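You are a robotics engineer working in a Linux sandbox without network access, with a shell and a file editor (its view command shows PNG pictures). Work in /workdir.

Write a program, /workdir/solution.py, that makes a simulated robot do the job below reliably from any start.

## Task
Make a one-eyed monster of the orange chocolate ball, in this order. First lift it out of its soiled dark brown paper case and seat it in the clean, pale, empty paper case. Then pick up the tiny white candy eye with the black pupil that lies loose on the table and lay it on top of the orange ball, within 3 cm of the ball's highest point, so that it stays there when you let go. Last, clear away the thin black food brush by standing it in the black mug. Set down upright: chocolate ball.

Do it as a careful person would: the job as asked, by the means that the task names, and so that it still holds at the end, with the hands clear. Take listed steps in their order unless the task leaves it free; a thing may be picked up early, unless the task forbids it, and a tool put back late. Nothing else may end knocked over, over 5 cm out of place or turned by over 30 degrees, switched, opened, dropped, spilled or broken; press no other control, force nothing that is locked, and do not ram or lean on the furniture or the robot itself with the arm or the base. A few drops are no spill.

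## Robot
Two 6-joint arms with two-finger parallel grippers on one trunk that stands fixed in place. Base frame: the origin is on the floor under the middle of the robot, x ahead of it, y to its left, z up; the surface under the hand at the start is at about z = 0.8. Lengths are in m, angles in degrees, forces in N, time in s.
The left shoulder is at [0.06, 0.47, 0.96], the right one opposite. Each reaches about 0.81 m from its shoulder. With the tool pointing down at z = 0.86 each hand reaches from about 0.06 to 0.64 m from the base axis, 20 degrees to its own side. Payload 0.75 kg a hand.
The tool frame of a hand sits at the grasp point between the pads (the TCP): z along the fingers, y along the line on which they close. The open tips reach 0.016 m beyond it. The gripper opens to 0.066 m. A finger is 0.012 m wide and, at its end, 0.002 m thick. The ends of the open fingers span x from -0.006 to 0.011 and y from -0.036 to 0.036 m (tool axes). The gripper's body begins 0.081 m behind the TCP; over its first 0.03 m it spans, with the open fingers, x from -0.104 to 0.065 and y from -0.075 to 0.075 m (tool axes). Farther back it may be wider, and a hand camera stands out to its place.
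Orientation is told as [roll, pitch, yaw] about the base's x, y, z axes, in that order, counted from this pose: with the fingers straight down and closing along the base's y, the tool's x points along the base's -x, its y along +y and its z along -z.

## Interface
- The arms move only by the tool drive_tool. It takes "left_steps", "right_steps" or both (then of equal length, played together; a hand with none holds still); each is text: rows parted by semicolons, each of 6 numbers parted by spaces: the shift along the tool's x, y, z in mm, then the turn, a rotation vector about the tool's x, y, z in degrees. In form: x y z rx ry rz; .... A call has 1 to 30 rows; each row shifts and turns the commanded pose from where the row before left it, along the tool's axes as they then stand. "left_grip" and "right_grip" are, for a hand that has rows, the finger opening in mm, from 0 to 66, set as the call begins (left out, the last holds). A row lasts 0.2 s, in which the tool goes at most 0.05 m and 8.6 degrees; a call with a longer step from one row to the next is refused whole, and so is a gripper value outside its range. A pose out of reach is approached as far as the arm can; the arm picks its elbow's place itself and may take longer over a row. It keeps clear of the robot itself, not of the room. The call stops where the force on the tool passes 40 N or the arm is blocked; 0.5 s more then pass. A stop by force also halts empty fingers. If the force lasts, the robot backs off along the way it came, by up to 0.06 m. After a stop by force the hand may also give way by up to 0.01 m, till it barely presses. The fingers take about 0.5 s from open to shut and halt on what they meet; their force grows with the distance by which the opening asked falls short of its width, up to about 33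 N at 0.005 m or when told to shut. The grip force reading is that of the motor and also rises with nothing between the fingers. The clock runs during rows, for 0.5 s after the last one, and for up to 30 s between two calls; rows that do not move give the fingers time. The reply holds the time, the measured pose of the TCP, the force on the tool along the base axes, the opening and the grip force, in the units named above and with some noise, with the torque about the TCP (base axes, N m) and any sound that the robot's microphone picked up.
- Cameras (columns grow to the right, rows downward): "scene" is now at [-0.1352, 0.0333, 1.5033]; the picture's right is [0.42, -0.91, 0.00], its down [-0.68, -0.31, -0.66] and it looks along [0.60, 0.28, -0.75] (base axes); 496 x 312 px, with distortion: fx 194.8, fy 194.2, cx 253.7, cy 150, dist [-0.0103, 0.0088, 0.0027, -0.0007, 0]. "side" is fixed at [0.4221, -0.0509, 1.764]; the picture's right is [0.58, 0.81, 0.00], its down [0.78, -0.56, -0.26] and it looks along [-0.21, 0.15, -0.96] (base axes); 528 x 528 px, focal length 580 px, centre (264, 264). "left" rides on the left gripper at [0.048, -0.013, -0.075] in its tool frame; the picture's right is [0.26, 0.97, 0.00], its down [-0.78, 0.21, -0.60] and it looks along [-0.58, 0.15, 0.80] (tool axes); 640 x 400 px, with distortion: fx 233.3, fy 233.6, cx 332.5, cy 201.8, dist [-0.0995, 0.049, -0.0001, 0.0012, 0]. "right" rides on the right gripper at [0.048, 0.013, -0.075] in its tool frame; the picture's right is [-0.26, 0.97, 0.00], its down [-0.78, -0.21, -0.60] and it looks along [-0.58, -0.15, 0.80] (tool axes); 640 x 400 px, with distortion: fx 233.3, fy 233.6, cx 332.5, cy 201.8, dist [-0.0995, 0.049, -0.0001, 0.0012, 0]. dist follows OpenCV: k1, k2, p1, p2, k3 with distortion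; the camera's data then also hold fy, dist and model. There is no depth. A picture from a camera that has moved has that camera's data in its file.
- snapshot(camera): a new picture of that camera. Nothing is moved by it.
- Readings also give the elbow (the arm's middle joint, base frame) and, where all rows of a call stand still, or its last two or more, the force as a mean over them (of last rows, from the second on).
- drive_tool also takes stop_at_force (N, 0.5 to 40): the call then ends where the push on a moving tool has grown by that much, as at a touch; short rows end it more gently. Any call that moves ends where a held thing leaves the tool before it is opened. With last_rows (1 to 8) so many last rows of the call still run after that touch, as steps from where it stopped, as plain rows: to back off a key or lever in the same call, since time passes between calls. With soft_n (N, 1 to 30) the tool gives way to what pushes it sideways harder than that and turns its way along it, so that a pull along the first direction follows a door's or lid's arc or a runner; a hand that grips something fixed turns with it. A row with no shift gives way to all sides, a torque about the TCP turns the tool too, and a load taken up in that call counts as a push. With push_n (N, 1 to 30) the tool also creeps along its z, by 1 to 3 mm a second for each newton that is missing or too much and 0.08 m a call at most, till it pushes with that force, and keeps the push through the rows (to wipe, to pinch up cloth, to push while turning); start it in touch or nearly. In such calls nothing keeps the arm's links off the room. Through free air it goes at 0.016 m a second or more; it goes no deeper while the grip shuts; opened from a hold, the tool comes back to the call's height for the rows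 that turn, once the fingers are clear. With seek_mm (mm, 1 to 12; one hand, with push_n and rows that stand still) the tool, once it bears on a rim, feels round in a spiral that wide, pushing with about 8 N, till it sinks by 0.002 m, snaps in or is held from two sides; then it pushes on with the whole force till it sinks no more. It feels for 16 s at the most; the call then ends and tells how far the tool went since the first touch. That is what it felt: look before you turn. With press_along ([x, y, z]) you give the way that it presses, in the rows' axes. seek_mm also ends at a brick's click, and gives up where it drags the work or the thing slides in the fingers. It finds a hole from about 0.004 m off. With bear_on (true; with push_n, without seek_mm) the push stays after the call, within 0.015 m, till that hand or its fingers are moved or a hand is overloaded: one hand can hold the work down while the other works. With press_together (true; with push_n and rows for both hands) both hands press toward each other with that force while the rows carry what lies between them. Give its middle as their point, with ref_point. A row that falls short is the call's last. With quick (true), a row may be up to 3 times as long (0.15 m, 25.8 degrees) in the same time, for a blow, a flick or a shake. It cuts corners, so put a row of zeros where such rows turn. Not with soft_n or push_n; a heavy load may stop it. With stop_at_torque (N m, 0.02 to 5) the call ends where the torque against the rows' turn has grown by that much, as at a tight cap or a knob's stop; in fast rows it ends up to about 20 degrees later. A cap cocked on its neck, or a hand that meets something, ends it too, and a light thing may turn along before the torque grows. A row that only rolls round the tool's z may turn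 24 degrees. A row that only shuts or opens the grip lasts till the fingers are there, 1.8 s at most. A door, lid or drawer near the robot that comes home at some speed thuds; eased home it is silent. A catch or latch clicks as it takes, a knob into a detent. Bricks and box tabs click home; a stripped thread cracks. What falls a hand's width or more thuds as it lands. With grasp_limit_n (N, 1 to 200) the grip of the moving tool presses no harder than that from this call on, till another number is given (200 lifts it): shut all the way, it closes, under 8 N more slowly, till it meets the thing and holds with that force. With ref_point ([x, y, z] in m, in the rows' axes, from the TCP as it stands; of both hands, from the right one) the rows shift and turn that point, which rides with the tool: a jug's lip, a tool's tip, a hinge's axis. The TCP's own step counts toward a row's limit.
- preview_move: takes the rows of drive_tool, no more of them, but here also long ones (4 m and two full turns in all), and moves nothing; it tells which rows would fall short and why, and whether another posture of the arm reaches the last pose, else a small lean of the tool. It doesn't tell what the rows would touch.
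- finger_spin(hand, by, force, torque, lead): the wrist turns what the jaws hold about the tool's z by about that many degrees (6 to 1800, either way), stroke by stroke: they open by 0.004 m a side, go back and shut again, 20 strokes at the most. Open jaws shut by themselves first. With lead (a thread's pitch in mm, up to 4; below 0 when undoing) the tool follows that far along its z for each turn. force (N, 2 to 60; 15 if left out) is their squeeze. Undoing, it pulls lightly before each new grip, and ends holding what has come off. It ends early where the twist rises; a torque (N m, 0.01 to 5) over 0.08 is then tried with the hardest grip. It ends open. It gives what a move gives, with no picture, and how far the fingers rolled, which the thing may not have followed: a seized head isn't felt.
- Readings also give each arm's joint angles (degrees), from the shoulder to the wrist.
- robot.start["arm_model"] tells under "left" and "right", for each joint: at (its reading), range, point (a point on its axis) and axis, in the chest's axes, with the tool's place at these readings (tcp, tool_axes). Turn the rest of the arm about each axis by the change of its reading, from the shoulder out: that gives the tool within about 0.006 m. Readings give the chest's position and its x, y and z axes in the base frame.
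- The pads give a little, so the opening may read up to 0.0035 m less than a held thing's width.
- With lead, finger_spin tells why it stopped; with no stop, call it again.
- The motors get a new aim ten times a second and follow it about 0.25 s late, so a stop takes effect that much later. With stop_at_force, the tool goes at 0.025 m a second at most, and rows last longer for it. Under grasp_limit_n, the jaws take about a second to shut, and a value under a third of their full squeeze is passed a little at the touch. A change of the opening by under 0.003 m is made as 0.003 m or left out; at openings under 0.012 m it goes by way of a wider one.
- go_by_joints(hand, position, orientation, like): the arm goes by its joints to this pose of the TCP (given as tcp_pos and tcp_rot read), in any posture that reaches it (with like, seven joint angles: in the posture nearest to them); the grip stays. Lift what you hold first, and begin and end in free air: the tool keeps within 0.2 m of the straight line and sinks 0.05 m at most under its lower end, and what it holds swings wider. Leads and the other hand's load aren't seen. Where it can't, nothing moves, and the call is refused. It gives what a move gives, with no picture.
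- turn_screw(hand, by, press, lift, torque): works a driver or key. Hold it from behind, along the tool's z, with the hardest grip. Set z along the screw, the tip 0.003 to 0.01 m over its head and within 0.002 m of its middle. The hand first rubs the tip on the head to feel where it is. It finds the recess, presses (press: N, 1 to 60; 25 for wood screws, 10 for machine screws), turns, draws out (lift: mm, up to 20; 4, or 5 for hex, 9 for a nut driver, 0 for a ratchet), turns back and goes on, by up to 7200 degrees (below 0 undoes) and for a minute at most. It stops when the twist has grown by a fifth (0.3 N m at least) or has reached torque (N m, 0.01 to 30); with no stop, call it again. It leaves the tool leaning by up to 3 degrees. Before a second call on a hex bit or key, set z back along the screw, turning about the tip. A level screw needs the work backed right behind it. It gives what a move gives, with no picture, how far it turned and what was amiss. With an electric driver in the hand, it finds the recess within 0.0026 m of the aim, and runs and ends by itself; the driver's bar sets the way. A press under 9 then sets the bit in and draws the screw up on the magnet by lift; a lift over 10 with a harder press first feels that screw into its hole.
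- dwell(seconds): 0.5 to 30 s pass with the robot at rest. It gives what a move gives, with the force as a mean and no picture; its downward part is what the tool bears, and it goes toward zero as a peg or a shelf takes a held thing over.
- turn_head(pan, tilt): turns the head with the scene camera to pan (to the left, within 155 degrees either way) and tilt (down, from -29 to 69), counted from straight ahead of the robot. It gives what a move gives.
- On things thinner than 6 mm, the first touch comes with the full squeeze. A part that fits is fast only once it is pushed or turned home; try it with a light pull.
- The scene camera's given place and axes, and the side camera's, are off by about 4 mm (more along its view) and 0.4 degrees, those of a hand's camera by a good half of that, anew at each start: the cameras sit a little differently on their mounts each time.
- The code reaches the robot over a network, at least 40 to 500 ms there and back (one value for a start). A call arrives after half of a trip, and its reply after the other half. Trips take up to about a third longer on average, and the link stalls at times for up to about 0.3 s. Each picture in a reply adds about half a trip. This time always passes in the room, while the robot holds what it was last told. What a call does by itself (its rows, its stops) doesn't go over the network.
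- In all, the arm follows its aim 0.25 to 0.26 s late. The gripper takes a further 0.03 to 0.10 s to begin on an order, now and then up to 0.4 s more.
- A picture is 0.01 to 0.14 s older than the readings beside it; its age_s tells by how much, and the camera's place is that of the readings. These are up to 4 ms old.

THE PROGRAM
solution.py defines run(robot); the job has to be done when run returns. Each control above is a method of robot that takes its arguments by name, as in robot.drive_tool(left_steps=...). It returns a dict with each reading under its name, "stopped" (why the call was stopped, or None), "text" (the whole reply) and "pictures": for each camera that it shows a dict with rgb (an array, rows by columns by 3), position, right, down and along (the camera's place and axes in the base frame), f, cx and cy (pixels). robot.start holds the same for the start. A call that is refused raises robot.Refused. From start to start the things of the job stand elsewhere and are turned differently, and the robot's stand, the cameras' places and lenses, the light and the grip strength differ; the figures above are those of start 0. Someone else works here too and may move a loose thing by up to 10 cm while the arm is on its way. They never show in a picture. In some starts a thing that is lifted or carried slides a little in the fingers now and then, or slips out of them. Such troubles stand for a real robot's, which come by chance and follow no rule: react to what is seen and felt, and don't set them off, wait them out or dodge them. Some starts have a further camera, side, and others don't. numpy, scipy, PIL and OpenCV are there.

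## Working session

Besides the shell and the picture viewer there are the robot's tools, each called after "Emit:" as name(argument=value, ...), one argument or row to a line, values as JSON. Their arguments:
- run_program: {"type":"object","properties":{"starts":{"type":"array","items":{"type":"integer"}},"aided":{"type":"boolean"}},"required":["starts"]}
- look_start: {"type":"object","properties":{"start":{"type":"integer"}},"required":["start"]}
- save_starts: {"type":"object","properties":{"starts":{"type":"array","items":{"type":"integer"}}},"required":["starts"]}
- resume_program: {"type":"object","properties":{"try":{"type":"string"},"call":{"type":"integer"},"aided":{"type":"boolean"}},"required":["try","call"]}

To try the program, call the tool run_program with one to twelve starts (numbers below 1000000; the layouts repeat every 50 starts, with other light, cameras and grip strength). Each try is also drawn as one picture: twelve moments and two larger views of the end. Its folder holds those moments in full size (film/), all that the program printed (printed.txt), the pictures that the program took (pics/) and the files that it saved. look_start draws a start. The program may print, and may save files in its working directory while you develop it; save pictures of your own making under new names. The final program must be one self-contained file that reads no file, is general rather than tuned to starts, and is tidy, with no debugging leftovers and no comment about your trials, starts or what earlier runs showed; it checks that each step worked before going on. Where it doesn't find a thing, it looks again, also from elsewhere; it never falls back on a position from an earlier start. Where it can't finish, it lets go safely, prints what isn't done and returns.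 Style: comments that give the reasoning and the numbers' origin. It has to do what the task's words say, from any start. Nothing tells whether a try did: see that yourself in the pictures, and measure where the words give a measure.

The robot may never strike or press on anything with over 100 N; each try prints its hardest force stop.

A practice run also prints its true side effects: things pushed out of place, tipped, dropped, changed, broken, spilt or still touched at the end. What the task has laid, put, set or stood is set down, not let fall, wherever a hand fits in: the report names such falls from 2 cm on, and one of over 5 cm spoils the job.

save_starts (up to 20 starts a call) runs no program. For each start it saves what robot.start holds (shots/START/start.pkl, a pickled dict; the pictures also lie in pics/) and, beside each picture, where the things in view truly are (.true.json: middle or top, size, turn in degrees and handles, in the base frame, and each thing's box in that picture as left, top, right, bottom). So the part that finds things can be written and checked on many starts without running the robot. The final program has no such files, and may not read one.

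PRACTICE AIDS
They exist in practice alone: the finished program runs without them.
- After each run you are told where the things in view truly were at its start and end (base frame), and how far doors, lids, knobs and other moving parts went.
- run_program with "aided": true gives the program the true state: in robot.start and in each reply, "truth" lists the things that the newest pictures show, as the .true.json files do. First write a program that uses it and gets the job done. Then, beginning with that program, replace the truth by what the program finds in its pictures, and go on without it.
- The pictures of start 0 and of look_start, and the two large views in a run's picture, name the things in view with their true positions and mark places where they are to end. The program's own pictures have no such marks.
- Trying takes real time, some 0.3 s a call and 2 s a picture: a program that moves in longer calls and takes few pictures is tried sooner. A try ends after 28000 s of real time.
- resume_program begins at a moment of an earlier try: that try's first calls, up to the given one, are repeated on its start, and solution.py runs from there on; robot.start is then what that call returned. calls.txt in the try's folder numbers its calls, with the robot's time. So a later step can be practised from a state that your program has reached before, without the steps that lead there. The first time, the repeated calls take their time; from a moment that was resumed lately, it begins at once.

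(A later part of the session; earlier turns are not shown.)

Emit:
run_program(
  starts=[227,228,229,230,231,232,233,234,235,236,237,239],
)

```text
start 227: the program ran to its end; ended at 220 s after 124 calls; force stops 0; side effects: none; picture: runs/066_start227/film.png
truly, at the start (base frame, m): chocolate bomb middle [0.48, -0.14, 0.833], turned -90.0 degrees; paper case middle [0.48, 0.0, 0.814], turned -90.0 degrees; candy eye middle [0.358, -0.151, 0.802], turned 40.0 degrees; food brush middle [0.393, 0.047, 0.803], turned 66.0 degrees; mug middle [0.469, 0.219, 0.847], turned -139.0 degrees; soiled paper case middle [0.48, -0.14, 0.814], turned -90.0 degrees
truly, at the end (base frame, m): chocolate bomb middle [0.479, -0.001, 0.833], turned -80.0 degrees; paper case middle [0.48, 0.0, 0.814], turned -90.0 degrees; candy eye middle [0.479, -0.003, 0.867], turned 42.0 degrees; food brush middle [0.49, 0.25, 0.875], turned -118.0 degrees; mug middle [0.469, 0.219, 0.847], turned -139.0 degrees; soiled paper case middle [0.48, -0.14, 0.814], turned -90.0 degrees; round piping nozzle middle [0.572, -0.444, 0.814], turned -4.0 degrees; round-tip piping bag middle [0.569, -0.538, 0.82]; candle remote middle [0.63, 0.52, 0.807], turned -90.0 degrees; grass piping nozzle middle [0.651, -0.444, 0.814], turned -177.0 degrees; sponge middle [0.595, 0.67, 0.816]; right table drawer middle [0.521, -0.32, 0.683], slid to 0.0 (shut 0.0, open 0.36)
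truly, parts that move: right table drawer slides from 0 (shut) to 360 (open) mm: 0 at the start, 0 to 0 on the way, 0 at the end; remote off button slides from 0 (shut) to 2 (open) mm: -0 at the start, -0 to -0 on the way, -0 at the end; remote on button slides from 0 (shut) to 2 (open) mm: -0 at the start, -0 to -0 on the way, -0 at the end; left table drawer slides from 0 (shut) to 360 (open) mm: 0 at the start, 0 to 0 on the way, 0 at the end; dial turns from 0 (shut) to 355 (open) degrees: 0 at the start, 0 to 0 on the way, 0 at the end; string lights switch slides from -12 (shut) to 0 (open) mm: -0 at the start, -0 to -0 on the way, -0 at the end
All done.

start 228: the program ran to its end; ended at 248 s after 132 calls; force stops 0; side effects: none; picture: runs/066_start228/film.png
truly, at the start (base frame, m): chocolate bomb middle [0.48, -0.09, 0.833], turned -90.0 degrees; paper case middle [0.481, 0.066, 0.814], turned -135.0 degrees; candy eye middle [0.345, 0.013, 0.802], turned -143.0 degrees; food brush middle [0.35, 0.113, 0.803], turned -90.0 degrees; mug middle [0.42, 0.216, 0.847], turned 76.0 degrees; soiled paper case middle [0.48, -0.09, 0.814], turned -90.0 degrees
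truly, at the end (base frame, m): chocolate bomb middle [0.485, 0.068, 0.833], turned -79.0 degrees; paper case middle [0.482, 0.068, 0.814], turned -140.0 degrees; candy eye middle [0.484, 0.07, 0.867], turned -118.0 degrees; food brush middle [0.416, 0.212, 0.869], turned 71.0 degrees; mug middle [0.42, 0.216, 0.847], turned 76.0 degrees; round piping nozzle middle [0.572, -0.394, 0.814], turned -4.0 degrees; round-tip piping bag middle [0.569, -0.488, 0.82]; soiled paper case middle [0.481, -0.09, 0.814], turned -90.0 degrees; candle remote middle [0.63, 0.57, 0.807], turned -90.0 degrees; grass piping nozzle middle [0.651, -0.394, 0.814], turned -177.0 degrees; right table drawer middle [0.521, -0.27, 0.683], slid to 0.0 (shut 0.0, open 0.36)
truly, parts that move: right table drawer slides from 0 (shut) to 360 (open) mm: 0 at the start, 0 to 0 on the way, 0 at the end; left table drawer slides from 0 (shut) to 360 (open) mm: 0 at the start, 0 to 0 on the way, 0 at the end; remote off button slides from 0 (shut) to 2 (open) mm: -0 at the start, -0 to -0 on the way, -0 at the end; remote on button slides from 0 (shut) to 2 (open) mm: -0 at the start, -0 to -0 on the way, -0 at the end; string lights switch slides from -12 (shut) to 0 (open) mm: -0 at the start, -0 to -0 on the way, -0 at the end
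All done.

start 229: the program ran to its end; ended at 229 s after 132 calls; force stops 0; side effects: none; picture: runs/066_start229/film.png
truly, at the start (base frame, m): chocolate bomb middle [0.48, -0.09, 0.833], turned -90.0 degrees; paper case middle [0.453, 0.008, 0.814], turned 88.0 degrees; candy eye middle [0.475, 0.103, 0.802], turned 55.0 degrees; food brush middle [0.328, 0.147, 0.803], turned 99.0 degrees; mug middle [0.435, 0.228, 0.847], turned 8.0 degrees; soiled paper case middle [0.48, -0.09, 0.814], turned -90.0 degrees; left eye of the bomb middle [0.705, 0.06, 0.866], turned -79.0 degrees
truly, at the end (base frame, m): chocolate bomb middle [0.45, 0.006, 0.833], turned -81.0 degrees; paper case middle [0.453, 0.008, 0.814], turned 88.0 degrees; candy eye middle [0.45, 0.005, 0.867], turned 57.0 degrees; food brush middle [0.422, 0.246, 0.874], turned -112.0 degrees; mug middle [0.435, 0.228, 0.847], turned 8.0 degrees; round piping nozzle middle [0.572, -0.394, 0.814], turned -4.0 degrees; round-tip piping bag middle [0.569, -0.488, 0.82]; soiled paper case middle [0.48, -0.09, 0.814], turned -90.0 degrees; candle remote middle [0.63, 0.57, 0.807], turned -90.0 degrees; grass piping nozzle middle [0.651, -0.394, 0.814], turned -177.0 degrees; left table drawer middle [0.521, 0.37, 0.683], slid to 0.0 (shut 0.0, open 0.36); right table drawer middle [0.521, -0.27, 0.683], slid to 0.0 (shut 0.0, open 0.36); grass-tip piping bag middle [0.652, -0.488, 0.821]
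truly, parts that move: right table drawer slides from 0 (shut) to 360 (open) mm: 0 at the start, 0 to 0 on the way, 0 at the end; left table drawer slides from 0 (shut) to 360 (open) mm: 0 at the start, 0 to 0 on the way, 0 at the end; remote on button slides from 0 (shut) to 2 (open) mm: -0 at the start, -0 to -0 on the way, -0 at the end; remote off button slides from 0 (shut) to 2 (open) mm: -0 at the start, -0 to -0 on the way, -0 at the end; string lights switch slides from -12 (shut) to 0 (open) mm: -0 at the start, -0 to -0 on the way, -0 at the end
All done.

start 230: the program ran to its end; ended at 445 s after 238 calls; force stops 0; side effects: none; picture: runs/066_start230/film.png
truly, at the start (base frame, m): chocolate bomb middle [0.43, -0.09, 0.833], turned -90.0 degrees; paper case middle [0.401, 0.09, 0.814], turned -148.0 degrees; candy eye middle [0.284, -0.066, 0.802], turned 5.0 degrees; food brush middle [0.277, 0.038, 0.803], turned -56.0 degrees; mug middle [0.305, 0.211, 0.847], turned 168.0 degrees; soiled paper case middle [0.43, -0.09, 0.814], turned -90.0 degrees
truly, at the end (base frame, m): chocolate bomb middle [0.401, 0.09, 0.833], turned -77.0 degrees; paper case middle [0.401, 0.09, 0.814], turned -148.0 degrees; candy eye middle [0.402, 0.09, 0.867], turned -155.0 degrees; food brush middle [0.332, 0.225, 0.875], turned -117.0 degrees; mug middle [0.305, 0.211, 0.847], turned 168.0 degrees; round piping nozzle middle [0.522, -0.394, 0.814], turned -4.0 degrees; round-tip piping bag middle [0.519, -0.488, 0.82]; soiled paper case middle [0.43, -0.09, 0.814], turned -90.0 degrees; grass piping nozzle middle [0.601, -0.394, 0.814], turned -177.0 degrees; candle remote middle [0.58, 0.57, 0.807], turned -90.0 degrees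; grass-tip piping bag middle [0.602, -0.488, 0.821]; left table drawer middle [0.471, 0.37, 0.683], slid to 0.0 (shut 0.0, open 0.36); right table drawer middle [0.471, -0.27, 0.683], slid to 0.0 (shut 0.0, open 0.36); sponge middle [0.545, 0.72, 0.816]
truly, parts that move: right table drawer slides from 0 (shut) to 360 (open) mm: 0 at the start, 0 to 0 on the way, 0 at the end; left table drawer slides from 0 (shut) to 360 (open) mm: 0 at the start, 0 to 0 on the way, 0 at the end; remote on button slides from 0 (shut) to 2 (open) mm: -0 at the start, -0 to -0 on the way, -0 at the end; remote off button slides from 0 (shut) to 2 (open) mm: -0 at the start, -0 to -0 on the way, -0 at the end; string lights switch slides from -12 (shut) to 0 (open) mm: -0 at the start, -0 to -0 on the way, -0 at the end
Trouble: the left arm was stopped: stopped in row 8 (left hand): the held thing left the tool; the commanded pose is now the measured one
Trouble: the left arm was stopped: stopped in row 4 (left hand): the held thing left the tool; the commanded pose is now the measured one
Trouble: the left arm was stopped: stopped in row 9 (left hand): the held thing left the tool; the commanded pose is now the measured one
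All done.

start 231: the program ran to its end; ended at 266 s after 142 calls; force stops 0; side effects: none; picture: runs/066_start231/film.png
truly, at the start (base frame, m): chocolate bomb middle [0.43, -0.14, 0.833], turned -90.0 degrees; paper case middle [0.408, 0.101, 0.814], turned 28.0 degrees; candy eye middle [0.461, -0.073, 0.802], turned 107.0 degrees; food brush middle [0.315, 0.003, 0.803], turned 177.0 degrees; mug middle [0.392, 0.231, 0.847], turned -177.0 degrees; soiled paper case middle [0.43, -0.14, 0.814], turned -90.0 degrees; left eye of the bomb middle [0.655, 0.01, 0.866], turned -79.0 degrees; right eye of the bomb middle [0.663, -0.007, 0.866], turned -116.0 degrees; short flameless candle middle [0.698, -0.238, 0.875], turned -50.0 degrees; round piping nozzle middle [0.522, -0.444, 0.814], turned -4.0 degrees
truly, at the end (base frame, m): chocolate bomb middle [0.408, 0.099, 0.833], turned -53.0 degrees; paper case middle [0.408, 0.101, 0.814], turned 28.0 degrees; candy eye middle [0.407, 0.101, 0.867], turned 134.0 degrees; food brush middle [0.399, 0.216, 0.873], turned 53.0 degrees; mug middle [0.392, 0.231, 0.847], turned -177.0 degrees; round piping nozzle middle [0.522, -0.444, 0.814], turned -4.0 degrees; soiled paper case middle [0.43, -0.14, 0.814], turned -90.0 degrees; round-tip piping bag middle [0.519, -0.538, 0.82]; candle remote middle [0.58, 0.52, 0.807], turned -90.0 degrees; grass piping nozzle middle [0.601, -0.444, 0.814], turned -177.0 degrees; sponge middle [0.545, 0.67, 0.816]; right table drawer middle [0.471, -0.32, 0.683], slid to 0.0 (shut 0.0, open 0.36); grass-tip piping bag middle [0.602, -0.538, 0.821]; left table drawer middle [0.471, 0.32, 0.683], slid to 0.0 (shut 0.0, open 0.36)
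truly, parts that move: right table drawer slides from 0 (shut) to 360 (open) mm: 0 at the start, 0 to 0 on the way, 0 at the end; left table drawer slides from 0 (shut) to 360 (open) mm: 0 at the start, 0 to 0 on the way, 0 at the end; remote off button slides from 0 (shut) to 2 (open) mm: -0 at the start, -0 to -0 on the way, -0 at the end; dial turns from 0 (shut) to 355 (open) degrees: 0 at the start, 0 to 0 on the way, 0 at the end; remote on button slides from 0 (shut) to 2 (open) mm: -0 at the start, -0 to -0 on the way, -0 at the end; string lights switch slides from -12 (shut) to 0 (open) mm: -0 at the start, -0 to -0 on the way, -0 at the end
All done.

start 232: the program ran to its end; ended at 362 s after 197 calls; force stops 0; side effects: none; picture: runs/066_start232/film.png
truly, at the start (base frame, m): chocolate bomb middle [0.43, -0.09, 0.833], turned -90.0 degrees; paper case middle [0.406, 0.058, 0.814], turned 107.0 degrees; candy eye middle [0.282, -0.023, 0.802], turned 103.0 degrees; food brush middle [0.324, 0.165, 0.803], turned 161.0 degrees; mug middle [0.414, 0.301, 0.847], turned -78.0 degrees; soiled paper case middle [0.43, -0.09, 0.814], turned -90.0 degrees; left eye of the bomb middle [0.655, 0.06, 0.866], turned -79.0 degrees; right eye of the bomb middle [0.663, 0.044, 0.866], turned -116.0 degrees; skeleton hand ornament middle [0.648, 0.218, 0.821], turned -90.0 degrees; chocolate bomb with eyes middle [0.661, 0.053, 0.833], turned -90.0 degrees
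truly, at the end (base frame, m): chocolate bomb middle [0.403, 0.056, 0.833], turned -80.0 degrees; paper case middle [0.405, 0.058, 0.814], turned 106.0 degrees; candy eye middle [0.404, 0.058, 0.867], turned 156.0 degrees; food brush middle [0.421, 0.312, 0.87], turned 143.0 degrees; mug middle [0.414, 0.301, 0.847], turned -78.0 degrees; round piping nozzle middle [0.522, -0.394, 0.814], turned -4.0 degrees; round-tip piping bag middle [0.519, -0.488, 0.82]; soiled paper case middle [0.416, -0.113, 0.814], turned -91.0 degrees; remote off button middle [0.566, 0.57, 0.815], slid to -0.0 (shut 0.0, open 0.002); grass piping nozzle middle [0.601, -0.394, 0.814], turned -177.0 degrees; candle remote middle [0.58, 0.57, 0.807], turned -90.0 degrees; grass-tip piping bag middle [0.602, -0.488, 0.821]; right table drawer middle [0.471, -0.27, 0.683], slid to 0.0 (shut 0.0, open 0.36); left table drawer middle [0.471, 0.37, 0.683], slid to 0.0 (shut 0.0, open 0.36); sponge middle [0.545, 0.72, 0.816]
truly, parts that move: right table drawer slides from 0 (shut) to 360 (open) mm: 0 at the start, 0 to 0 on the way, 0 at the end; remote off button slides from 0 (shut) to 2 (open) mm: -0 at the start, -0 to -0 on the way, -0 at the end; left table drawer slides from 0 (shut) to 360 (open) mm: 0 at the start, 0 to 0 on the way, 0 at the end; remote on button slides from 0 (shut) to 2 (open) mm: -0 at the start, -0 to -0 on the way, -0 at the end; string lights switch slides from -12 (shut) to 0 (open) mm: -0 at the start, -0 to -0 on the way, -0 at the end
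All done.

start 233: the program ran to its end; ended at 263 s after 137 calls; force stops 0; side effects: none; picture: runs/066_start233/film.png
truly, at the start (base frame, m): chocolate bomb middle [0.43, -0.14, 0.833], turned -90.0 degrees; paper case middle [0.407, 0.055, 0.814], turned 8.0 degrees; candy eye middle [0.274, -0.011, 0.802], turned 66.0 degrees; food brush middle [0.266, 0.122, 0.803], turned -54.0 degrees; mug middle [0.411, 0.281, 0.847], turned 104.0 degrees; soiled paper case middle [0.43, -0.14, 0.814], turned -90.0 degrees; skeleton hand ornament middle [0.648, 0.168, 0.821], turned -90.0 degrees; left eye of the bomb middle [0.655, 0.01, 0.866], turned -79.0 degrees; right eye of the bomb middle [0.663, -0.006, 0.866], turned -116.0 degrees
truly, at the end (base frame, m): chocolate bomb middle [0.406, 0.054, 0.833], turned -75.0 degrees; paper case middle [0.407, 0.055, 0.814], turned 8.0 degrees; candy eye middle [0.407, 0.055, 0.867], turned 82.0 degrees; food brush middle [0.419, 0.288, 0.878], turned -102.0 degrees; mug middle [0.411, 0.281, 0.847], turned 104.0 degrees; round piping nozzle middle [0.522, -0.444, 0.814], turned -4.0 degrees; soiled paper case middle [0.43, -0.14, 0.814], turned -90.0 degrees; round-tip piping bag middle [0.519, -0.538, 0.82]; candle remote middle [0.58, 0.52, 0.807], turned -90.0 degrees; grass piping nozzle middle [0.601, -0.444, 0.814], turned -177.0 degrees; sponge middle [0.545, 0.67, 0.816]; right table drawer middle [0.471, -0.32, 0.683], slid to 0.0 (shut 0.0, open 0.36); grass-tip piping bag middle [0.602, -0.538, 0.821]; left table drawer middle [0.471, 0.32, 0.683], slid to 0.0 (shut 0.0, open 0.36)
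truly, parts that move: right table drawer slides from 0 (shut) to 360 (open) mm: 0 at the start, 0 to 0 on the way, 0 at the end; left table drawer slides from 0 (shut) to 360 (open) mm: 0 at the start, 0 to 0 on the way, 0 at the end; remote off button slides from 0 (shut) to 2 (open) mm: -0 at the start, -0 to -0 on the way, -0 at the end; remote on button slides from 0 (shut) to 2 (open) mm: -0 at the start, -0 to -0 on the way, -0 at the end; dial turns from 0 (shut) to 355 (open) degrees: 0 at the start, 0 to 0 on the way, 0 at the end; string lights switch slides from -12 (shut) to 0 (open) mm: -0 at the start, -0 to -0 on the way, -0 at the end
Trouble: the brush has moved
All done.

start 234: the program ran to its end; ended at 319 s after 170 calls; force stops 0; side effects: none; picture: runs/066_start234/film.png
truly, at the start (base frame, m): chocolate bomb middle [0.48, -0.14, 0.833], turned -90.0 degrees; paper case middle [0.452, 0.015, 0.814], turned 24.0 degrees; candy eye middle [0.389, -0.142, 0.802], turned 66.0 degrees; food brush middle [0.306, 0.055, 0.803], turned -89.0 degrees; mug middle [0.412, 0.246, 0.847], turned 127.0 degrees; soiled paper case middle [0.48, -0.14, 0.814], turned -90.0 degrees
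truly, at the end (base frame, m): chocolate bomb middle [0.453, 0.014, 0.833], turned -77.0 degrees; paper case middle [0.453, 0.015, 0.814], turned 24.0 degrees; candy eye middle [0.458, 0.014, 0.867], turned 9.0 degrees; food brush middle [0.428, 0.253, 0.875], turned -109.0 degrees; mug middle [0.412, 0.246, 0.847], turned 127.0 degrees; soiled paper case middle [0.48, -0.14, 0.814], turned -90.0 degrees; round piping nozzle middle [0.572, -0.444, 0.814], turned -4.0 degrees; round-tip piping bag middle [0.569, -0.538, 0.82]; candle remote middle [0.63, 0.52, 0.807], turned -90.0 degrees; sponge middle [0.595, 0.67, 0.816]; right table drawer middle [0.521, -0.32, 0.683], slid to 0.0 (shut 0.0, open 0.36); grass piping nozzle middle [0.651, -0.444, 0.814], turned -177.0 degrees
truly, parts that move: right table drawer slides from 0 (shut) to 360 (open) mm: 0 at the start, 0 to 0 on the way, 0 at the end; left table drawer slides from 0 (shut) to 360 (open) mm: 0 at the start, 0 to 0 on the way, 0 at the end; remote off button slides from 0 (shut) to 2 (open) mm: -0 at the start, -0 to -0 on the way, -0 at the end; dial turns from 0 (shut) to 355 (open) degrees: 0 at the start, 0 to 0 on the way, 0 at the end; remote on button slides from 0 (shut) to 2 (open) mm: -0 at the start, -0 to -0 on the way, -0 at the end; string lights switch slides from -12 (shut) to 0 (open) mm: -0 at the start, -0 to -0 on the way, -0 at the end
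Trouble: the eye isn't where it was
All done.

start 235: the program ran to its end; ended at 277 s after 127 calls; force stops 0; side effects: none; picture: runs/066_start235/film.png
truly, at the start (base frame, m): chocolate bomb middle [0.43, -0.09, 0.833], turned -90.0 degrees; paper case middle [0.43, 0.05, 0.814], turned -90.0 degrees; candy eye middle [0.287, 0.009, 0.802], turned -157.0 degrees; food brush middle [0.312, 0.116, 0.803], turned 144.0 degrees; mug middle [0.388, 0.287, 0.847], turned 142.0 degrees; soiled paper case middle [0.43, -0.09, 0.814], turned -90.0 degrees; skeleton hand ornament middle [0.648, 0.218, 0.821], turned -90.0 degrees; chocolate bomb with eyes middle [0.661, 0.053, 0.833], turned -90.0 degrees; paper case of the bomb with eyes middle [0.662, 0.05, 0.815], turned -70.0 degrees
truly, at the end (base frame, m): chocolate bomb middle [0.431, 0.052, 0.833], turned -82.0 degrees; paper case middle [0.43, 0.05, 0.814], turned -90.0 degrees; candy eye middle [0.427, 0.057, 0.867], turned -144.0 degrees; food brush middle [0.411, 0.294, 0.874], turned -116.0 degrees; mug middle [0.388, 0.287, 0.847], turned 143.0 degrees; round piping nozzle middle [0.522, -0.394, 0.814], turned -4.0 degrees; round-tip piping bag middle [0.519, -0.488, 0.82]; soiled paper case middle [0.43, -0.09, 0.814], turned -90.0 degrees; grass piping nozzle middle [0.601, -0.394, 0.814], turned -177.0 degrees; candle remote middle [0.58, 0.57, 0.807], turned -90.0 degrees; grass-tip piping bag middle [0.602, -0.488, 0.821]; right table drawer middle [0.471, -0.27, 0.683], slid to 0.0 (shut 0.0, open 0.36); left table drawer middle [0.471, 0.37, 0.683], slid to 0.0 (shut 0.0, open 0.36); sponge middle [0.545, 0.72, 0.816]
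truly, parts that move: right table drawer slides from 0 (shut) to 360 (open) mm: 0 at the start, 0 to 0 on the way, 0 at the end; left table drawer slides from 0 (shut) to 360 (open) mm: 0 at the start, 0 to 0 on the way, 0 at the end; remote on button slides from 0 (shut) to 2 (open) mm: -0 at the start, -0 to -0 on the way, -0 at the end; remote off button slides from 0 (shut) to 2 (open) mm: -0 at the start, -0 to -0 on the way, -0 at the end; string lights switch slides from -12 (shut) to 0 (open) mm: -0 at the start, -0 to -0 on the way, -0 at the end
All done.

start 236: the program ran to its end; ended at 331 s after 166 calls; force stops 0; side effects: none; picture: runs/066_start236/film.png
truly, at the start (base frame, m): chocolate bomb middle [0.48, -0.09, 0.833], turned -90.0 degrees; paper case middle [0.485, 0.096, 0.814], turned -16.0 degrees; candy eye middle [0.325, -0.042, 0.802], turned 45.0 degrees; food brush middle [0.376, 0.197, 0.803], turned -125.0 degrees; mug middle [0.48, 0.218, 0.847], turned 90.0 degrees; round-tip piping bag middle [0.569, -0.488, 0.82]; soiled paper case middle [0.48, -0.09, 0.814], turned -90.0 degrees; teaspoon middle [0.63, -0.67, 0.807], turned 0.0 degrees; grass-tip piping bag middle [0.652, -0.488, 0.821]; round piping nozzle middle [0.572, -0.394, 0.814], turned -4.0 degrees
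truly, at the end (base frame, m): chocolate bomb middle [0.5, 0.105, 0.833], turned -47.0 degrees; paper case middle [0.499, 0.104, 0.814], turned -14.0 degrees; candy eye middle [0.501, 0.102, 0.867], turned 3.0 degrees; food brush middle [0.487, 0.19, 0.869], turned -63.0 degrees; mug middle [0.48, 0.218, 0.847], turned 90.0 degrees; round piping nozzle middle [0.572, -0.394, 0.814], turned -4.0 degrees; round-tip piping bag middle [0.569, -0.488, 0.82]; soiled paper case middle [0.48, -0.09, 0.814], turned -90.0 degrees; remote off button middle [0.616, 0.57, 0.815], slid to -0.0 (shut 0.0, open 0.002); grass piping nozzle middle [0.651, -0.394, 0.814], turned -177.0 degrees; candle remote middle [0.63, 0.57, 0.807], turned -90.0 degrees; remote on button middle [0.651, 0.57, 0.815], slid to -0.0 (shut 0.0, open 0.002); left table drawer middle [0.521, 0.37, 0.683], slid to 0.0 (shut 0.0, open 0.36); right table drawer middle [0.521, -0.27, 0.683], slid to 0.0 (shut 0.0, open 0.36); grass-tip piping bag middle [0.652, -0.488, 0.821]
truly, parts that move: right table drawer slides from 0 (shut) to 360 (open) mm: 0 at the start, 0 to 0 on the way, 0 at the end; remote off button slides from 0 (shut) to 2 (open) mm: -0 at the start, -0 to -0 on the way, -0 at the end; remote on button slides from 0 (shut) to 2 (open) mm: -0 at the start, -0 to -0 on the way, -0 at the end; left table drawer slides from 0 (shut) to 360 (open) mm: 0 at the start, 0 to 0 on the way, 0 at the end; string lights switch slides from -12 (shut) to 0 (open) mm: -0 at the start, -0 to -0 on the way, -0 at the end
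Trouble: the left arm was stopped: stopped in row 15 (left hand): the held thing left the tool; the commanded pose is now the measured one
All done.

start 237: the program ran to its end; ended at 330 s after 146 calls; force stops 0; side effects: none; picture: runs/066_start237/film.png
truly, at the start (base frame, m): chocolate bomb middle [0.43, -0.04, 0.833], turned -90.0 degrees; paper case middle [0.417, 0.065, 0.814], turned 156.0 degrees; candy eye middle [0.262, 0.007, 0.802], turned -105.0 degrees; food brush middle [0.267, 0.141, 0.803], turned -66.0 degrees; mug middle [0.414, 0.206, 0.847], turned 166.0 degrees; soiled paper case middle [0.43, -0.04, 0.814], turned -90.0 degrees
truly, at the end (base frame, m): chocolate bomb middle [0.415, 0.066, 0.833], turned -64.0 degrees; paper case middle [0.417, 0.065, 0.814], turned 156.0 degrees; candy eye middle [0.415, 0.066, 0.867], turned -80.0 degrees; food brush middle [0.421, 0.183, 0.875], turned 67.0 degrees; mug middle [0.414, 0.206, 0.847], turned 166.0 degrees; round piping nozzle middle [0.522, -0.344, 0.814], turned -4.0 degrees; round-tip piping bag middle [0.519, -0.438, 0.82]; grass piping nozzle middle [0.601, -0.344, 0.814], turned -177.0 degrees; grass-tip piping bag middle [0.602, -0.438, 0.821]; candle remote middle [0.58, 0.62, 0.807], turned -90.0 degrees; left table drawer middle [0.471, 0.42, 0.683], slid to 0.0 (shut 0.0, open 0.36); soiled paper case middle [0.43, -0.04, 0.814], turned -90.0 degrees; right table drawer middle [0.471, -0.22, 0.683], slid to 0.0 (shut 0.0, open 0.36)
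truly, parts that move: right table drawer slides from 0 (shut) to 360 (open) mm: 0 at the start, 0 to 0 on the way, 0 at the end; remote off button slides from 0 (shut) to 2 (open) mm: -0 at the start, -0 to -0 on the way, -0 at the end; left table drawer slides from 0 (shut) to 360 (open) mm: 0 at the start, 0 to 0 on the way, 0 at the end; remote on button slides from 0 (shut) to 2 (open) mm: -0 at the start, -0 to -0 on the way, -0 at the end
Trouble: the left arm was stopped: stopped in row 7 (left hand): the held thing left the tool; the commanded pose is now the measured one
All done.

start 239: the program ran to its end; ended at 267 s after 140 calls; force stops 0; side effects: none; picture: runs/066_start239/film.png
truly, at the start (base frame, m): chocolate bomb middle [0.43, -0.09, 0.833], turned -90.0 degrees; paper case middle [0.416, 0.072, 0.814], turned -168.0 degrees; candy eye middle [0.324, 0.035, 0.802], turned -14.0 degrees; food brush middle [0.284, 0.093, 0.803], turned 98.0 degrees; mug middle [0.381, 0.316, 0.847], turned 166.0 degrees; soiled paper case middle [0.43, -0.09, 0.814], turned -90.0 degrees; left eye of the bomb middle [0.655, 0.06, 0.866], turned -79.0 degrees; right eye of the bomb middle [0.663, 0.044, 0.866], turned -116.0 degrees; skeleton hand ornament middle [0.648, 0.218, 0.821], turned -90.0 degrees; chocolate bomb with eyes middle [0.661, 0.053, 0.833], turned -90.0 degrees
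truly, at the end (base frame, m): chocolate bomb middle [0.414, 0.07, 0.833], turned -79.0 degrees; paper case middle [0.416, 0.072, 0.814], turned -168.0 degrees; candy eye middle [0.416, 0.07, 0.867], turned -24.0 degrees; food brush middle [0.4, 0.332, 0.874], turned -98.0 degrees; mug middle [0.381, 0.316, 0.847], turned 166.0 degrees; round piping nozzle middle [0.522, -0.394, 0.814], turned -4.0 degrees; round-tip piping bag middle [0.519, -0.488, 0.82]; soiled paper case middle [0.43, -0.09, 0.814], turned -90.0 degrees; grass piping nozzle middle [0.601, -0.394, 0.814], turned -177.0 degrees; candle remote middle [0.58, 0.57, 0.807], turned -90.0 degrees; grass-tip piping bag middle [0.602, -0.488, 0.821]; left table drawer middle [0.471, 0.37, 0.683], slid to 0.0 (shut 0.0, open 0.36); right table drawer middle [0.471, -0.27, 0.683], slid to 0.0 (shut 0.0, open 0.36); sponge middle [0.545, 0.72, 0.816]
truly, parts that move: right table drawer slides from 0 (shut) to 360 (open) mm: 0 at the start, 0 to 0 on the way, 0 at the end; left table drawer slides from 0 (shut) to 360 (open) mm: 0 at the start, 0 to 0 on the way, 0 at the end; remote off button slides from 0 (shut) to 2 (open) mm: -0 at the start, -0 to -0 on the way, -0 at the end; remote on button slides from 0 (shut) to 2 (open) mm: -0 at the start, -0 to -0 on the way, -0 at the end; string lights switch slides from -12 (shut) to 0 (open) mm: -0 at the start, -0 to -0 on the way, -0 at the end
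All done.
```

```bash
cd /workdir && cp solution.py final_v4.py.bak && cp -r src /tmp/src_e86 && sed -n 1,560p solution.py
```

```text
"""One-eyed chocolate monster: ball into the clean case, eye onto the ball, brush into the mug.

The arms' readings are off by several degrees and their joints stick, while the ball leaves
1 mm of play on either side of the open fingers. So the program first calibrates itself (each
hand camera against its fingertips, the joints against the table's pattern), then measures every
thing from close by just before it acts, and checks each step in a new picture.

Units are m, s, N and radians, unless a name or a comment says otherwise.
"""
import collections
import contextlib
import itertools

import cv2
import numpy as np
from scipy.ndimage import binary_closing, grey_closing, label, map_coordinates, uniform_filter1d
from scipy.optimize import least_squares

# ---------------------------------------------------------------- sizes

TABLE = 0.8                     # height of the table top
UP = np.array([0.0, 0.0, 1.0])
BALL_R = 0.032
BALL_Z = TABLE + 0.033          # its middle, when it rests on a case's paper floor
FOOT_R = 0.012                  # of the flat foot that it stands on
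FOOT_TILT = 2 * np.arctan(FOOT_R / BALL_R)      # tipped over, it rests on its side and the foot's edge
CASE_R = 0.0385                 # middle of the pleated rim
CASE_Z = TABLE + 0.029
PLEATS = 50
CASES = ("clean case", "soiled case")
EYE_H = 0.004
EYE_R = 0.0053
PUPIL_R = 0.0025
BRUSH_L = 0.153
BRUSH_Z = TABLE + 0.003         # its axis, when it lies on the table
BRUSH_GRIP = 0.035              # from its upper end: the fingers then stay 20 mm above the mug's rim
MUG_R = 0.039
RIM_R = 0.038                   # middle of its rim
MUG_Z = TABLE + 0.095
MUG_FLOOR = TABLE + 0.007

# The part of the table in which the hands can work: x from, x to, y from, y to.
ZONE = (0.16, 0.62, -0.36, 0.50)
BACK_X, BACK_Z = 0.645, 0.96    # behind it stand the decorations, the nearest candle this high
SAFE_Z = MUG_Z + 0.02           # fingertips at this height clear all that stands in it
MOVED = 0.012                   # two looks at a thing that hasn't been moved agree within this

# The gripper in tool axes. The fingers are wedges that end in an edge 9.7 mm long and 2.2 mm
# thick. All poses below are those of TIP, the point midway between the two edges.
TIP = np.array([0.0035, 0.0, 0.0165])
TIP_HALF = 0.0049
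TIP_THICK = 0.0022
FLARE_NEAR, FLARE_FAR = 0.208, 0.354    # slopes of a wedge's sides, toward and away from the camera
FLARE_OUT, FLARE_IN = 0.406, 0.095      # slopes of its back and of its pad
FULL_OPEN = 66                          # mm
AJAR = 24                               # mm; leaves the eye and the brush 7 mm of play on either side
BALL_SQUEEZE, EYE_SQUEEZE, BRUSH_SQUEEZE = 16, 8, 20


class Trouble(Exception):
    """A step did not go as planned; it can be begun anew from a fresh look."""


class Missing(Exception):
    """A thing doesn't show from anywhere, so trying again is of no use."""


# ---------------------------------------------------------------- geometry

def unit(v):
    return v / np.linalg.norm(v, axis=-1, keepdims=True)


def rot(vector):
    return cv2.Rodrigues(np.asarray(vector, float))[0]


def rotvec(matrix):
    return cv2.Rodrigues(np.ascontiguousarray(matrix))[0].ravel()


def angle_about(axis, a, b):
    """The turn about a unit axis that brings a into the half plane of b."""
    return np.arctan2(axis @ np.cross(a, b), a @ b - (a @ axis) * (b @ axis))


def heading(angle):
    return np.stack([np.cos(angle), np.sin(angle), np.zeros_like(angle)], -1)


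def circle(count):
    return heading(np.arange(count) * 2 * np.pi / count)


def attitude(yaw, lean):
    """Tool axes with the jaws level and the fingers leaning from straight down toward yaw."""
    return rot(UP * yaw) @ rot([0.0, -lean, 0.0]) @ np.diag([-1.0, 1.0, -1.0])


def lean_of(tool):
    return np.arcsin(-tool[2, 0])


def tilt_of(base):
    """How far from upright a thing is whose base faces this way."""
    return np.arccos(np.clip(-base[2], -1, 1))


def level_grid(zone, z, step):
    x, y = np.meshgrid(np.arange(zone[0], zone[1], step), np.arange(zone[2], zone[3], step),
                       indexing="ij")
    return np.stack([x, y, np.full_like(x, z)], -1)


def tilts(most, step=0.028):
    """Axes tilted every way from upright, by up to most; a step is 1 mm on the ball."""
    turns = level_grid((-most, most, -most, most), 0, step).reshape(-1, 3)
    return np.array([rot(turn) for turn in turns if np.linalg.norm(turn) < most])


def at_height(point, z):
    return np.array([point[0], point[1], z])


def around(point, reach):
    """The part of the zone near a point."""
    x, y = np.clip(point[:2], ZONE[::2], ZONE[1::2])
    return (max(x - reach, ZONE[0]), min(x + reach, ZONE[1]),
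            max(y - reach, ZONE[2]), min(y + reach, ZONE[3]))


def in_zone(points, zone):
    x, y = points[..., 0], points[..., 1]
    return (zone[0] < x) & (x < zone[1]) & (zone[2] < y) & (y < zone[3])


def apart(a, b):
    """Distance in plan; of two things with ends, the greater of the distances between them."""
    return float(np.linalg.norm((a - b)[..., :2], axis=-1).max())


def middle_of(place):
    return place.reshape(-1, 3).mean(0)


def best(options):
    """Of tuples that begin with a score, the one with the highest."""
    return max(options, key=lambda option: option[0])


# ---------------------------------------------------------------- pictures

class View:
    """A picture with the pose and the lens of its camera."""

    def __init__(self, picture):
        self.rgb = picture["rgb"].astype(np.float32)
        self.place = np.array(picture["position"], float)
        self.axes = np.column_stack([picture["right"], picture["down"], picture["along"]])
        self.f = picture["f"]
        self.lens = np.array([[self.f, 0, picture["cx"]],
                              [0, picture.get("fy", self.f), picture["cy"]], [0, 0, 1]])
        self.dist = np.array(picture.get("dist", np.zeros(5)), float)
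        self.free = np.ones(self.rgb.shape[:2], np.uint8)   # 0 where the own fingers hide the room
        self.grey = self.rgb[..., 0] + self.rgb[..., 1] + 10    # the warm light has little blue

    def pixels(self, points):
        """Where points appear; those behind the camera or far off its axis go off the picture."""
        local = (np.asarray(points) - self.place) @ self.axes
        depth = np.maximum(local[..., 2], 1e-6)
        x, y = np.clip(local[..., 0] / depth, -4, 4), np.clip(local[..., 1] / depth, -4, 4)
        k1, k2, p1, p2, k3 = self.dist
        rr = x * x + y * y
        gain = np.where(rr < 4, 1 + rr * (k1 + rr * (k2 + rr * k3)), 9.0)
        u = x * gain + 2 * p1 * x * y + p2 * (rr + 2 * x * x)
        v = y * gain + p1 * (rr + 2 * y * y) + 2 * p2 * x * y
        return np.stack([self.lens[0, 0] * u + self.lens[0, 2],
                         self.lens[1, 1] * v + self.lens[1, 2]], -1)

    def rays(self, pixels):
        flat = cv2.undistortPointsIter(np.asarray(pixels, float).reshape(-1, 1, 2), self.lens,
                                       self.dist, None, None, (cv2.TERM_CRITERIA_COUNT, 20, 0))
        return unit(np.column_stack([flat[:, 0], np.ones(len(flat))]) @ self.axes.T)

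    def on_level(self, pixels, z):
        rays = self.rays(pixels)
        return self.place + rays * (z - self.place[2]) / np.minimum(rays[:, 2:], -1e-3)

    def sample(self, image, points):
        return sample(image, self.pixels(points))

    def shows(self, points):
        pixels = self.pixels(points)
        return map_coordinates(self.free, [pixels[..., 1], pixels[..., 0]], order=0, cval=0) > 0

    def seen(self, image, points):
        """The image at those of the points that show; not a number if none does."""
        values, shown = self.sample(image, points), self.shows(points)
        return values[shown] if shown.any() else values * np.nan

    def plan(self, image, grid):
        """The image as seen from straight above on a grid of points, and where it is valid."""
        pixels = self.pixels(grid).astype(np.float32)
        return (cv2.remap(image, pixels, None, cv2.INTER_LINEAR, borderMode=cv2.BORDER_REPLICATE),
                cv2.remap(self.free, pixels, None, cv2.INTER_NEAREST) > 0)

    def outline(self, middle, radius):
        """A mask of the pixels that a ball covers."""
        way = middle - self.place
        first = unit(np.cross(way, self.axes[:, 1]))
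        out = circle(40)[:, :2] @ [first, unit(np.cross(way, first))]
        size = np.tan(np.arcsin(min(radius / np.linalg.norm(way), 0.9)))
        corners = np.round(self.pixels(self.place + unit(way) + size * out)).astype(np.int32)
        return cv2.fillPoly(np.zeros_like(self.free), [corners], 1)

    def hide(self, middle, radius):
        """Blank out a ball, and 3 px round it."""
        self.free[cv2.dilate(self.outline(middle, radius), disc(3)) > 0] = 0

    def wood(self, image=None):
        """The light of the bare table, which fills at least a quarter of any picture of it."""
        return np.percentile((self.grey if image is None else image)[self.free > 0], 80)

    def darkness(self, points, aside):
        """How much darker the points are than what lies to either side of them."""
        ground = np.minimum(self.sample(self.grey, points + aside), self.sample(self.grey, points - aside))
        return (1 - self.sample(self.grey, points) / ground) * self.shows(points)

    def threads(self, middle, radius):
        """The share of a level circle's light that is lost to dark lines under 6 mm wide."""
        points = middle + radius * circle(int(2 * np.pi * radius / 0.0005))
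        grey, shown = self.sample(self.grey, points), self.shows(points)
        return np.sum(shown * (1 - grey / grey_closing(grey, 13, mode="wrap"))) / max(shown.sum(), 1)


def sample(image, pixels):
    if image.ndim == 3:
        return np.stack([sample(image[..., c], pixels) for c in range(3)], -1)
    return map_coordinates(image, [pixels[..., 1], pixels[..., 0]], order=1, mode="nearest")


def blur(image, sigma, valid=None):
    """Gaussian mean, over the valid pixels alone if these are given."""
    if valid is None:
        return cv2.GaussianBlur(image.astype(np.float32), (0, 0), sigma)
    return blur(image * valid, sigma) / (blur(valid, sigma) + 1e-6)


def disc(radius):
    size = 2 * int(round(radius)) + 1
    return cv2.getStructuringElement(cv2.MORPH_ELLIPSE, (size, size))


def ring(radius):
    """A kernel that holds just the rim of a disc."""
    return disc(round(radius)) - np.pad(disc(round(radius) - 1), 1)


def peaks(score, least, gap):
    """Rows and columns of a score's local maxima, the highest first."""
    found = np.argwhere((score > least) & (score == cv2.dilate(score, disc(gap))))
    return found[np.argsort(-score[tuple(found.T)])]


def half_way(profiles, starts, span):
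    """For each row, the fractional index at which a step from starts to starts + span is half done."""
    part = np.take_along_axis(profiles, (starts[:, None] + np.arange(span + 1))[..., None], 1)
    step = part[:, -2:].mean(1) - part[:, :2].mean(1)
    done = np.einsum("nkc,nc->nk", part - part[:, :2].mean(1, keepdims=True), step)
    done = np.clip(done / ((step ** 2).sum(1, keepdims=True) + 1e-6), 0, 1)
    return starts + span + 0.5 - done.sum(1)


# ---------------------------------------------------------------- one arm

JOINTS = [0, 1, 3, 4, 5, 6]     # the third of the seven readings is a joint that this arm lacks
LEVERS = np.array([0.6, 0.6, 0.45, 0.2, 0.2, 0.08])     # roughly, from each joint to the tips
# A joint starts to move when its aim lies this far below or above it. The shoulder carries the
# arm, so its band shifts and widens with the wrist's reach, by SAG for each metre.
BAND = np.radians([[-0.12, 0.0, -0.8, -0.1, -0.25, -0.15], [0.12, 0.4, 0.05, 0.1, 0.2, 0.15]])
SAG = np.radians([[0, -5.5, 0, 0, 0, 0], [0, -1.35, 0, 0, 0, 0]])
# The share of a miss that goes into a band. It is small since each move also scatters by 0.2 degrees.
LEARNING = np.array([0.1, 0.25, 0.25, 0.1, 0.2, 0.1])


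def finger_corners(opening, depths):
    """For each finger, the corners of its cross sections at these depths behind the tips."""
    return np.array([[[x, side * (opening / 2 + y), -d] for d in depths
                      for x in (TIP_HALF + FLARE_NEAR * d, -TIP_HALF - FLARE_FAR * d)
                      for y in (0.0, TIP_THICK + FLARE_OUT * d)] for side in (-1, 1)])


class Chain:
    """The arm's kinematics, from the robot's own model. Its last three axes meet in the wrist."""

    def __init__(self, model, chest):
        self.limits = np.radians(model["range"])[JOINTS]
        self.points = np.array(model["point"])[JOINTS] + chest
        self.axes = unit(np.array(model["axis"])[JOINTS])
        self.tool = rot(rotvec(np.transpose(model["tool_axes"])))
        self.tcp = np.array(model["tcp"]) + chest
        # Restate the model for all joints at zero.
        self.tcp, self.tool, self.points, self.axes = self.walk(-np.radians(model["at"])[JOINTS])
        self.shoulder = self.points[1]
        self.upper = self.points[2] - self.shoulder
        self.fore = self.points[4] - self.points[2]
        self.wrist = self.tool.T @ (self.points[4] - self.tcp)
        self.straight = angle_about(self.axes[2], self.fore, self.upper)

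    def walk(self, q):
        turn, shift, points, axes = np.eye(3), np.zeros(3), [], []
        for point, axis, angle in zip(self.points, self.axes, q):
            points.append(turn @ point + shift)
            axes.append(turn @ axis)
            turn = turn @ rot(axis * angle)
            shift = points[-1] - turn @ point
        return turn @ self.tcp + shift, turn @ self.tool, np.array(points), np.array(axes)

    def pose(self, q):
        return self.walk(q)[:2]

    def jacobian(self, q):
        tcp, _, points, axes = self.walk(q)
        return np.vstack([np.cross(axes, tcp - points).T, axes.T])

    def solve(self, tcp, tool):
        """Joint angles with the elbow up and the wrist bent down, or None out of reach."""
        a = self.axes
        reach = tcp + tool @ self.wrist - self.shoulder
        upper, fore = np.linalg.norm(self.upper), np.linalg.norm(self.fore)
        bend = (reach @ reach - upper ** 2 - fore ** 2) / (2 * upper * fore)
        if abs(bend) > 1:
            return None
        q = np.zeros(6)
        q[0] = angle_about(a[0], np.cross(a[1], UP), reach)
        q[2] = self.straight + np.arccos(bend)
        q[1] = angle_about(a[1], self.upper + rot(a[2] * q[2]) @ self.fore,
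                           rot(-a[0] * q[0]) @ reach)
        rest = (rot(a[0] * q[0]) @ rot(a[1] * q[1]) @ rot(a[2] * q[2])).T @ tool @ self.tool.T
        q[4] = np.arccos(np.clip(a[3] @ rest @ a[5] * np.sign(a[3] @ a[5]), -1, 1))
        q[3] = angle_about(a[3], rot(a[4] * q[4]) @ a[5], rest @ a[5])
        q[5] = angle_about(a[5], a[4], (rot(a[3] * q[3]) @ rot(a[4] * q[4])).T @ rest @ a[4])
        return q


class Arm:
    """One arm with its camera. Joint angles here are readings; poses are calibrated ones."""

    def __init__(self, robot, side):
        self.robot, self.side = robot, side
        self.sign = 1 if side == "left" else -1
        start = robot.start
        self.chain = Chain(start["arm_model"][side], np.array(start["chest position"]))
        self.offsets = np.zeros(6)      # true joint angles less their readings
        self.tip = TIP.copy()           # the fingertips' true place on the wrist
        self.learnt = np.zeros((2, 6))  # what free moves have shown about the friction bands
        self.take(start)
        self.aim = self.q.copy()
        self.mm = FULL_OPEN             # the opening last asked for
        self.view = None                # its latest picture
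        self.load = np.empty((0, 3))    # points of what it holds, from the tips in tool axes
        view = View(start["pictures"][side])
        tcp, tool = self.chain.pose(self.q)
        self.lens_place = tool.T @ (view.place - tcp) - TIP     # the camera, seen from the tips
        self.lens_axes = rot(rotvec(tool.T @ view.axes))

    def take(self, reply):
        """Note a reply's readings. The TCP is read finer than the joints, so it refines them."""
        q = np.radians(reply[self.side + "_joint angles"])[JOINTS]
        roll, pitch, yaw = np.radians(reply[self.side + "_tcp_rot"])
        tool = rot(UP * yaw) @ rot([0, pitch, 0]) @ rot([roll, 0, 0]) @ attitude(0, 0)
        tcp, rough = self.chain.pose(q)
        miss = np.r_[reply[self.side + "_tcp_pos"] - tcp, rotvec(tool @ rough.T)]
        # Weights are one over the readings' steps: 0.1 mm, 0.1 degrees.
        weight = np.repeat([1e4, 573.0], 3)
        rows = np.vstack([self.chain.jacobian(q) * weight[:, None], np.eye(6) * 573.0])
        self.q = q + np.linalg.lstsq(rows, np.r_[miss * weight, np.zeros(6)], rcond=None)[0]
        self.opening = reply[self.side + "_opening"]

    def pose(self, q=None):
        tcp, tool = self.chain.pose((self.q if q is None else q) + self.offsets)
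        return tcp + tool @ self.tip, tool

    def joints(self, tip, tool):
        """Readings at which the fingertips have this pose, or None if the arm can't take it well."""
        q = self.chain.solve(tip - tool @ self.tip, tool)
        if q is None:
            return None
        q = q - self.offsets
        return q if self.leeway(q) > 0 else None

    def leeway(self, q):
        """How far the joints are from their stops and from a stretched elbow or a straight wrist.

        4 degrees are kept in hand at the stops for the friction bands; near the two singular
        postures small steps of the tool would take large ones of the joints.
        """
        limits = self.chain.limits
        return min((q - limits[:, 0]).min() - np.radians(4), (limits[:, 1] - q).min() - np.radians(4),
                   q[2] - self.chain.straight - np.radians(14), q[4] - np.radians(12))

    def bearing(self, point):
        """The yaw at which the hand points away from its shoulder."""
        return np.arctan2(*(point - self.chain.shoulder)[1::-1])

    # ------------------------------------------------------------ motion

    def jump(self, q):
        """Go through free air by the joints. This also tells where the aim is after a stop."""
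        tcp, tool = self.chain.pose(q)
        turn = tool @ attitude(0, 0).T
        angles = [np.arctan2(turn[2, 1], turn[2, 2]), -np.arcsin(turn[2, 0]),
                  np.arctan2(turn[1, 0], turn[0, 0])]
        self.take(self.robot.go_by_joints(
            hand=self.side, position=tcp.tolist(), orientation=np.degrees(angles).tolist(),
            like=np.degrees(np.insert(q, 2, 0.0)).tolist()))
        self.aim = q.copy()

    def send(self, aims, **options):
        """Play joint aims as rows of drive_tool, which allows 30 rows of 50 mm and 8.6 degrees."""
        rows, aim = [], self.aim
        tcp, tool = self.chain.pose(aim)
        for goal in aims:
            end, end_tool = self.chain.pose(goal)
            parts = int(max(np.linalg.norm(end - tcp) / 0.045,
                            np.linalg.norm(rotvec(tool.T @ end_tool)) / np.radians(7.8))) + 1
            for q in np.linspace(aim, goal, parts + 1)[1:]:
                end, end_tool = self.chain.pose(q)
                row = np.r_[tool.T @ (end - tcp) * 1000, np.degrees(rotvec(tool.T @ end_tool))]
                rows.append((" ".join("%.4f" % value for value in row), q))
                tcp, tool = end, end_tool
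            aim = goal
        for first in range(0, len(rows), 30):
            part = rows[first:first + 30]
            reply = self.robot.drive_tool(
                **{self.side + "_steps": "; ".join(text for text, _ in part)}, **options)
            self.take(reply)
            self.aim = part[-1][1].copy()
            if reply["stopped"]:
                self.aim = self.q.copy()
                raise Trouble("the %s arm was stopped: %s" % (self.side, reply["stopped"]))

    def band(self, q):
        return BAND + SAG * apart(self.chain.walk(q)[2][4], self.chain.shoulder) + self.learnt

    def follow(self, path, free=True):
        """Go along joint waypoints, one a row, with each joint's aim led by its friction band.

        With free false the hand may touch something, so nothing is learnt about the bands.
        """
        last, lead, aims = self.q, self.aim - self.q, []
        way = np.zeros(6, int)
        for q in path:
            # A step that moves the tips by under 0.5 mm isn't worth crossing a band for.
            moving = np.abs(q - last) * LEVERS > 0.0005
            way = np.where(moving, np.sign(q - last), way).astype(int)
            lead = np.choose(way + 1, [self.band(q)[0], lead, self.band(q)[1]])
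            if not aims:
                aims.append(last + lead)    # take up the slack first, so that all start together
            last = np.where(moving, q, last)
            aims.append(last + lead)
        self.send(aims + aims[-1:] * 2)     # two still rows let the joints come to rest
        if free:
            miss = np.clip(last - self.q, -np.radians(1), np.radians(1))
            self.learnt += LEARNING * miss * [way < 0, way > 0]

    def line(self, tip, tool, step, start=None):
        """Joint waypoints for a straight move of the fingertips, step apart."""
        here, now = self.pose(start)
        turn = rotvec(tool @ now.T)
        count = int(max(np.linalg.norm(tip - here) / step, np.linalg.norm(turn) / np.radians(6))) + 1
        path = []
        for part in np.arange(1, count + 1) / count:
            turned = rot(turn * part) @ now
            q = self.chain.solve(here + (tip - here) * part - turned @ self.tip, turned)
            if q is None or self.leeway(q - self.offsets) < -np.radians(3.5):
                raise Trouble("the %s arm can't go straight there" % self.side)
            path.append(q - self.offsets)
        return path

    def slide(self, tip, tool=None, step=0.012, within=None, free=True):
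        """Move straight; with within, correct until the fingertips are that near."""
        tool = self.pose()[1] if tool is None else tool
        self.follow(self.line(tip, tool, step), free)
        for _ in range(3 if within else 0):
            if np.linalg.norm(self.pose()[0] - tip) < within:
                break
            self.follow(self.line(tip, tool, step), free)

    def lower(self, tip, tool, past=0.012, touch=0.0018):
        """Go down to 4 mm above tip, then 2 mm at a time to past below it; True if held up before.

        With its joints on their bands' edges the hand follows such a step to 0.5 mm, so a lag of
        2 mm is a touch, of 2 to 3 N. Higher up than expected, it may be slack and has to be greater.
        """
        self.slide(tip + 0.004 * UP, tool, step=0.004, free=False)
        aim, lag = None, 0.0
        for _ in range(16):
            here, now = self.pose()
            step = min(here[2] - tip[2] + past, 0.002)
            if step < 0.0005:
                break
            change = self.line(here - step * UP, now, 1)[-1] - self.q
            if aim is None:     # the joints that do most of the work have their slack taken up
                edges = self.q + self.band(self.q)
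                aim = np.where(np.abs(change) * LEVERS < step / 2, self.aim, np.where(
                    change > 0, np.maximum(self.aim, edges[1]), np.minimum(self.aim, edges[0])))
            aim = aim + change
            self.send([aim] * 3)
            z = self.pose()[0][2]
            lag = 0.0 if here[2] - z > 0.7 * step else lag + step - max(here[2] - z, 0)
            if here[2] - z < step / 2 and lag > touch + np.clip(z - tip[2] - 0.001, 0, 0.003):
                # Ease off to 1 mm: else the fingers would drag, or sink when they let go.
                self.send([aim - change * (lag - 0.001) / step] * 2)
                return True
        return False

    def raised(self, q, z):
        """These joints, with the arm lifted at the shoulder until the tips are about at z."""
        tip = self.pose(q)[0]
        return q - np.eye(6)[1] * max(z - tip[2], 0) / apart(tip, self.chain.shoulder)

    def upward(self, height):
        """Waypoints straight up, or by the shoulder alone if the wrist is at a stop."""
        tip, tool = self.pose()
        try:
            return self.line(tip + height * UP, tool, 0.006)
        except Trouble:
            return [self.raised(self.q, tip[2] + height)]

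    def rise(self, height):
        """Go up slowly and without learning: the fingers may be touching something."""
        self.follow(self.upward(height), free=False)

    def grip(self, mm, newtons=200):
        """Set the opening, and wait until the jaws stand still."""
        self.mm = mm
        self.send([self.aim] * 4, **{self.side + "_grip": mm, "grasp_limit_n": newtons})
        for _ in range(5):
            before = self.opening
            if abs(before - mm / 1000) < 0.001:
                break
            self.send([self.aim] * 2)
            if abs(self.opening - before) < 0.0003:
                break

    # ------------------------------------------------------------ the hand camera

    def mount(self, view, q):
        tip, tool = self.pose(q)
        view.place, view.axes = tip + tool @ self.lens_place, tool @ self.lens_axes

    def look(self):
        view = View(self.robot.snapshot(camera=self.side)["pictures"][self.side])
        view.arm, view.q, view.opening = self, self.q.copy(), self.opening
        self.mount(view, self.q)
        self.mask_fingers(view)
        self.view = view
        return view
```

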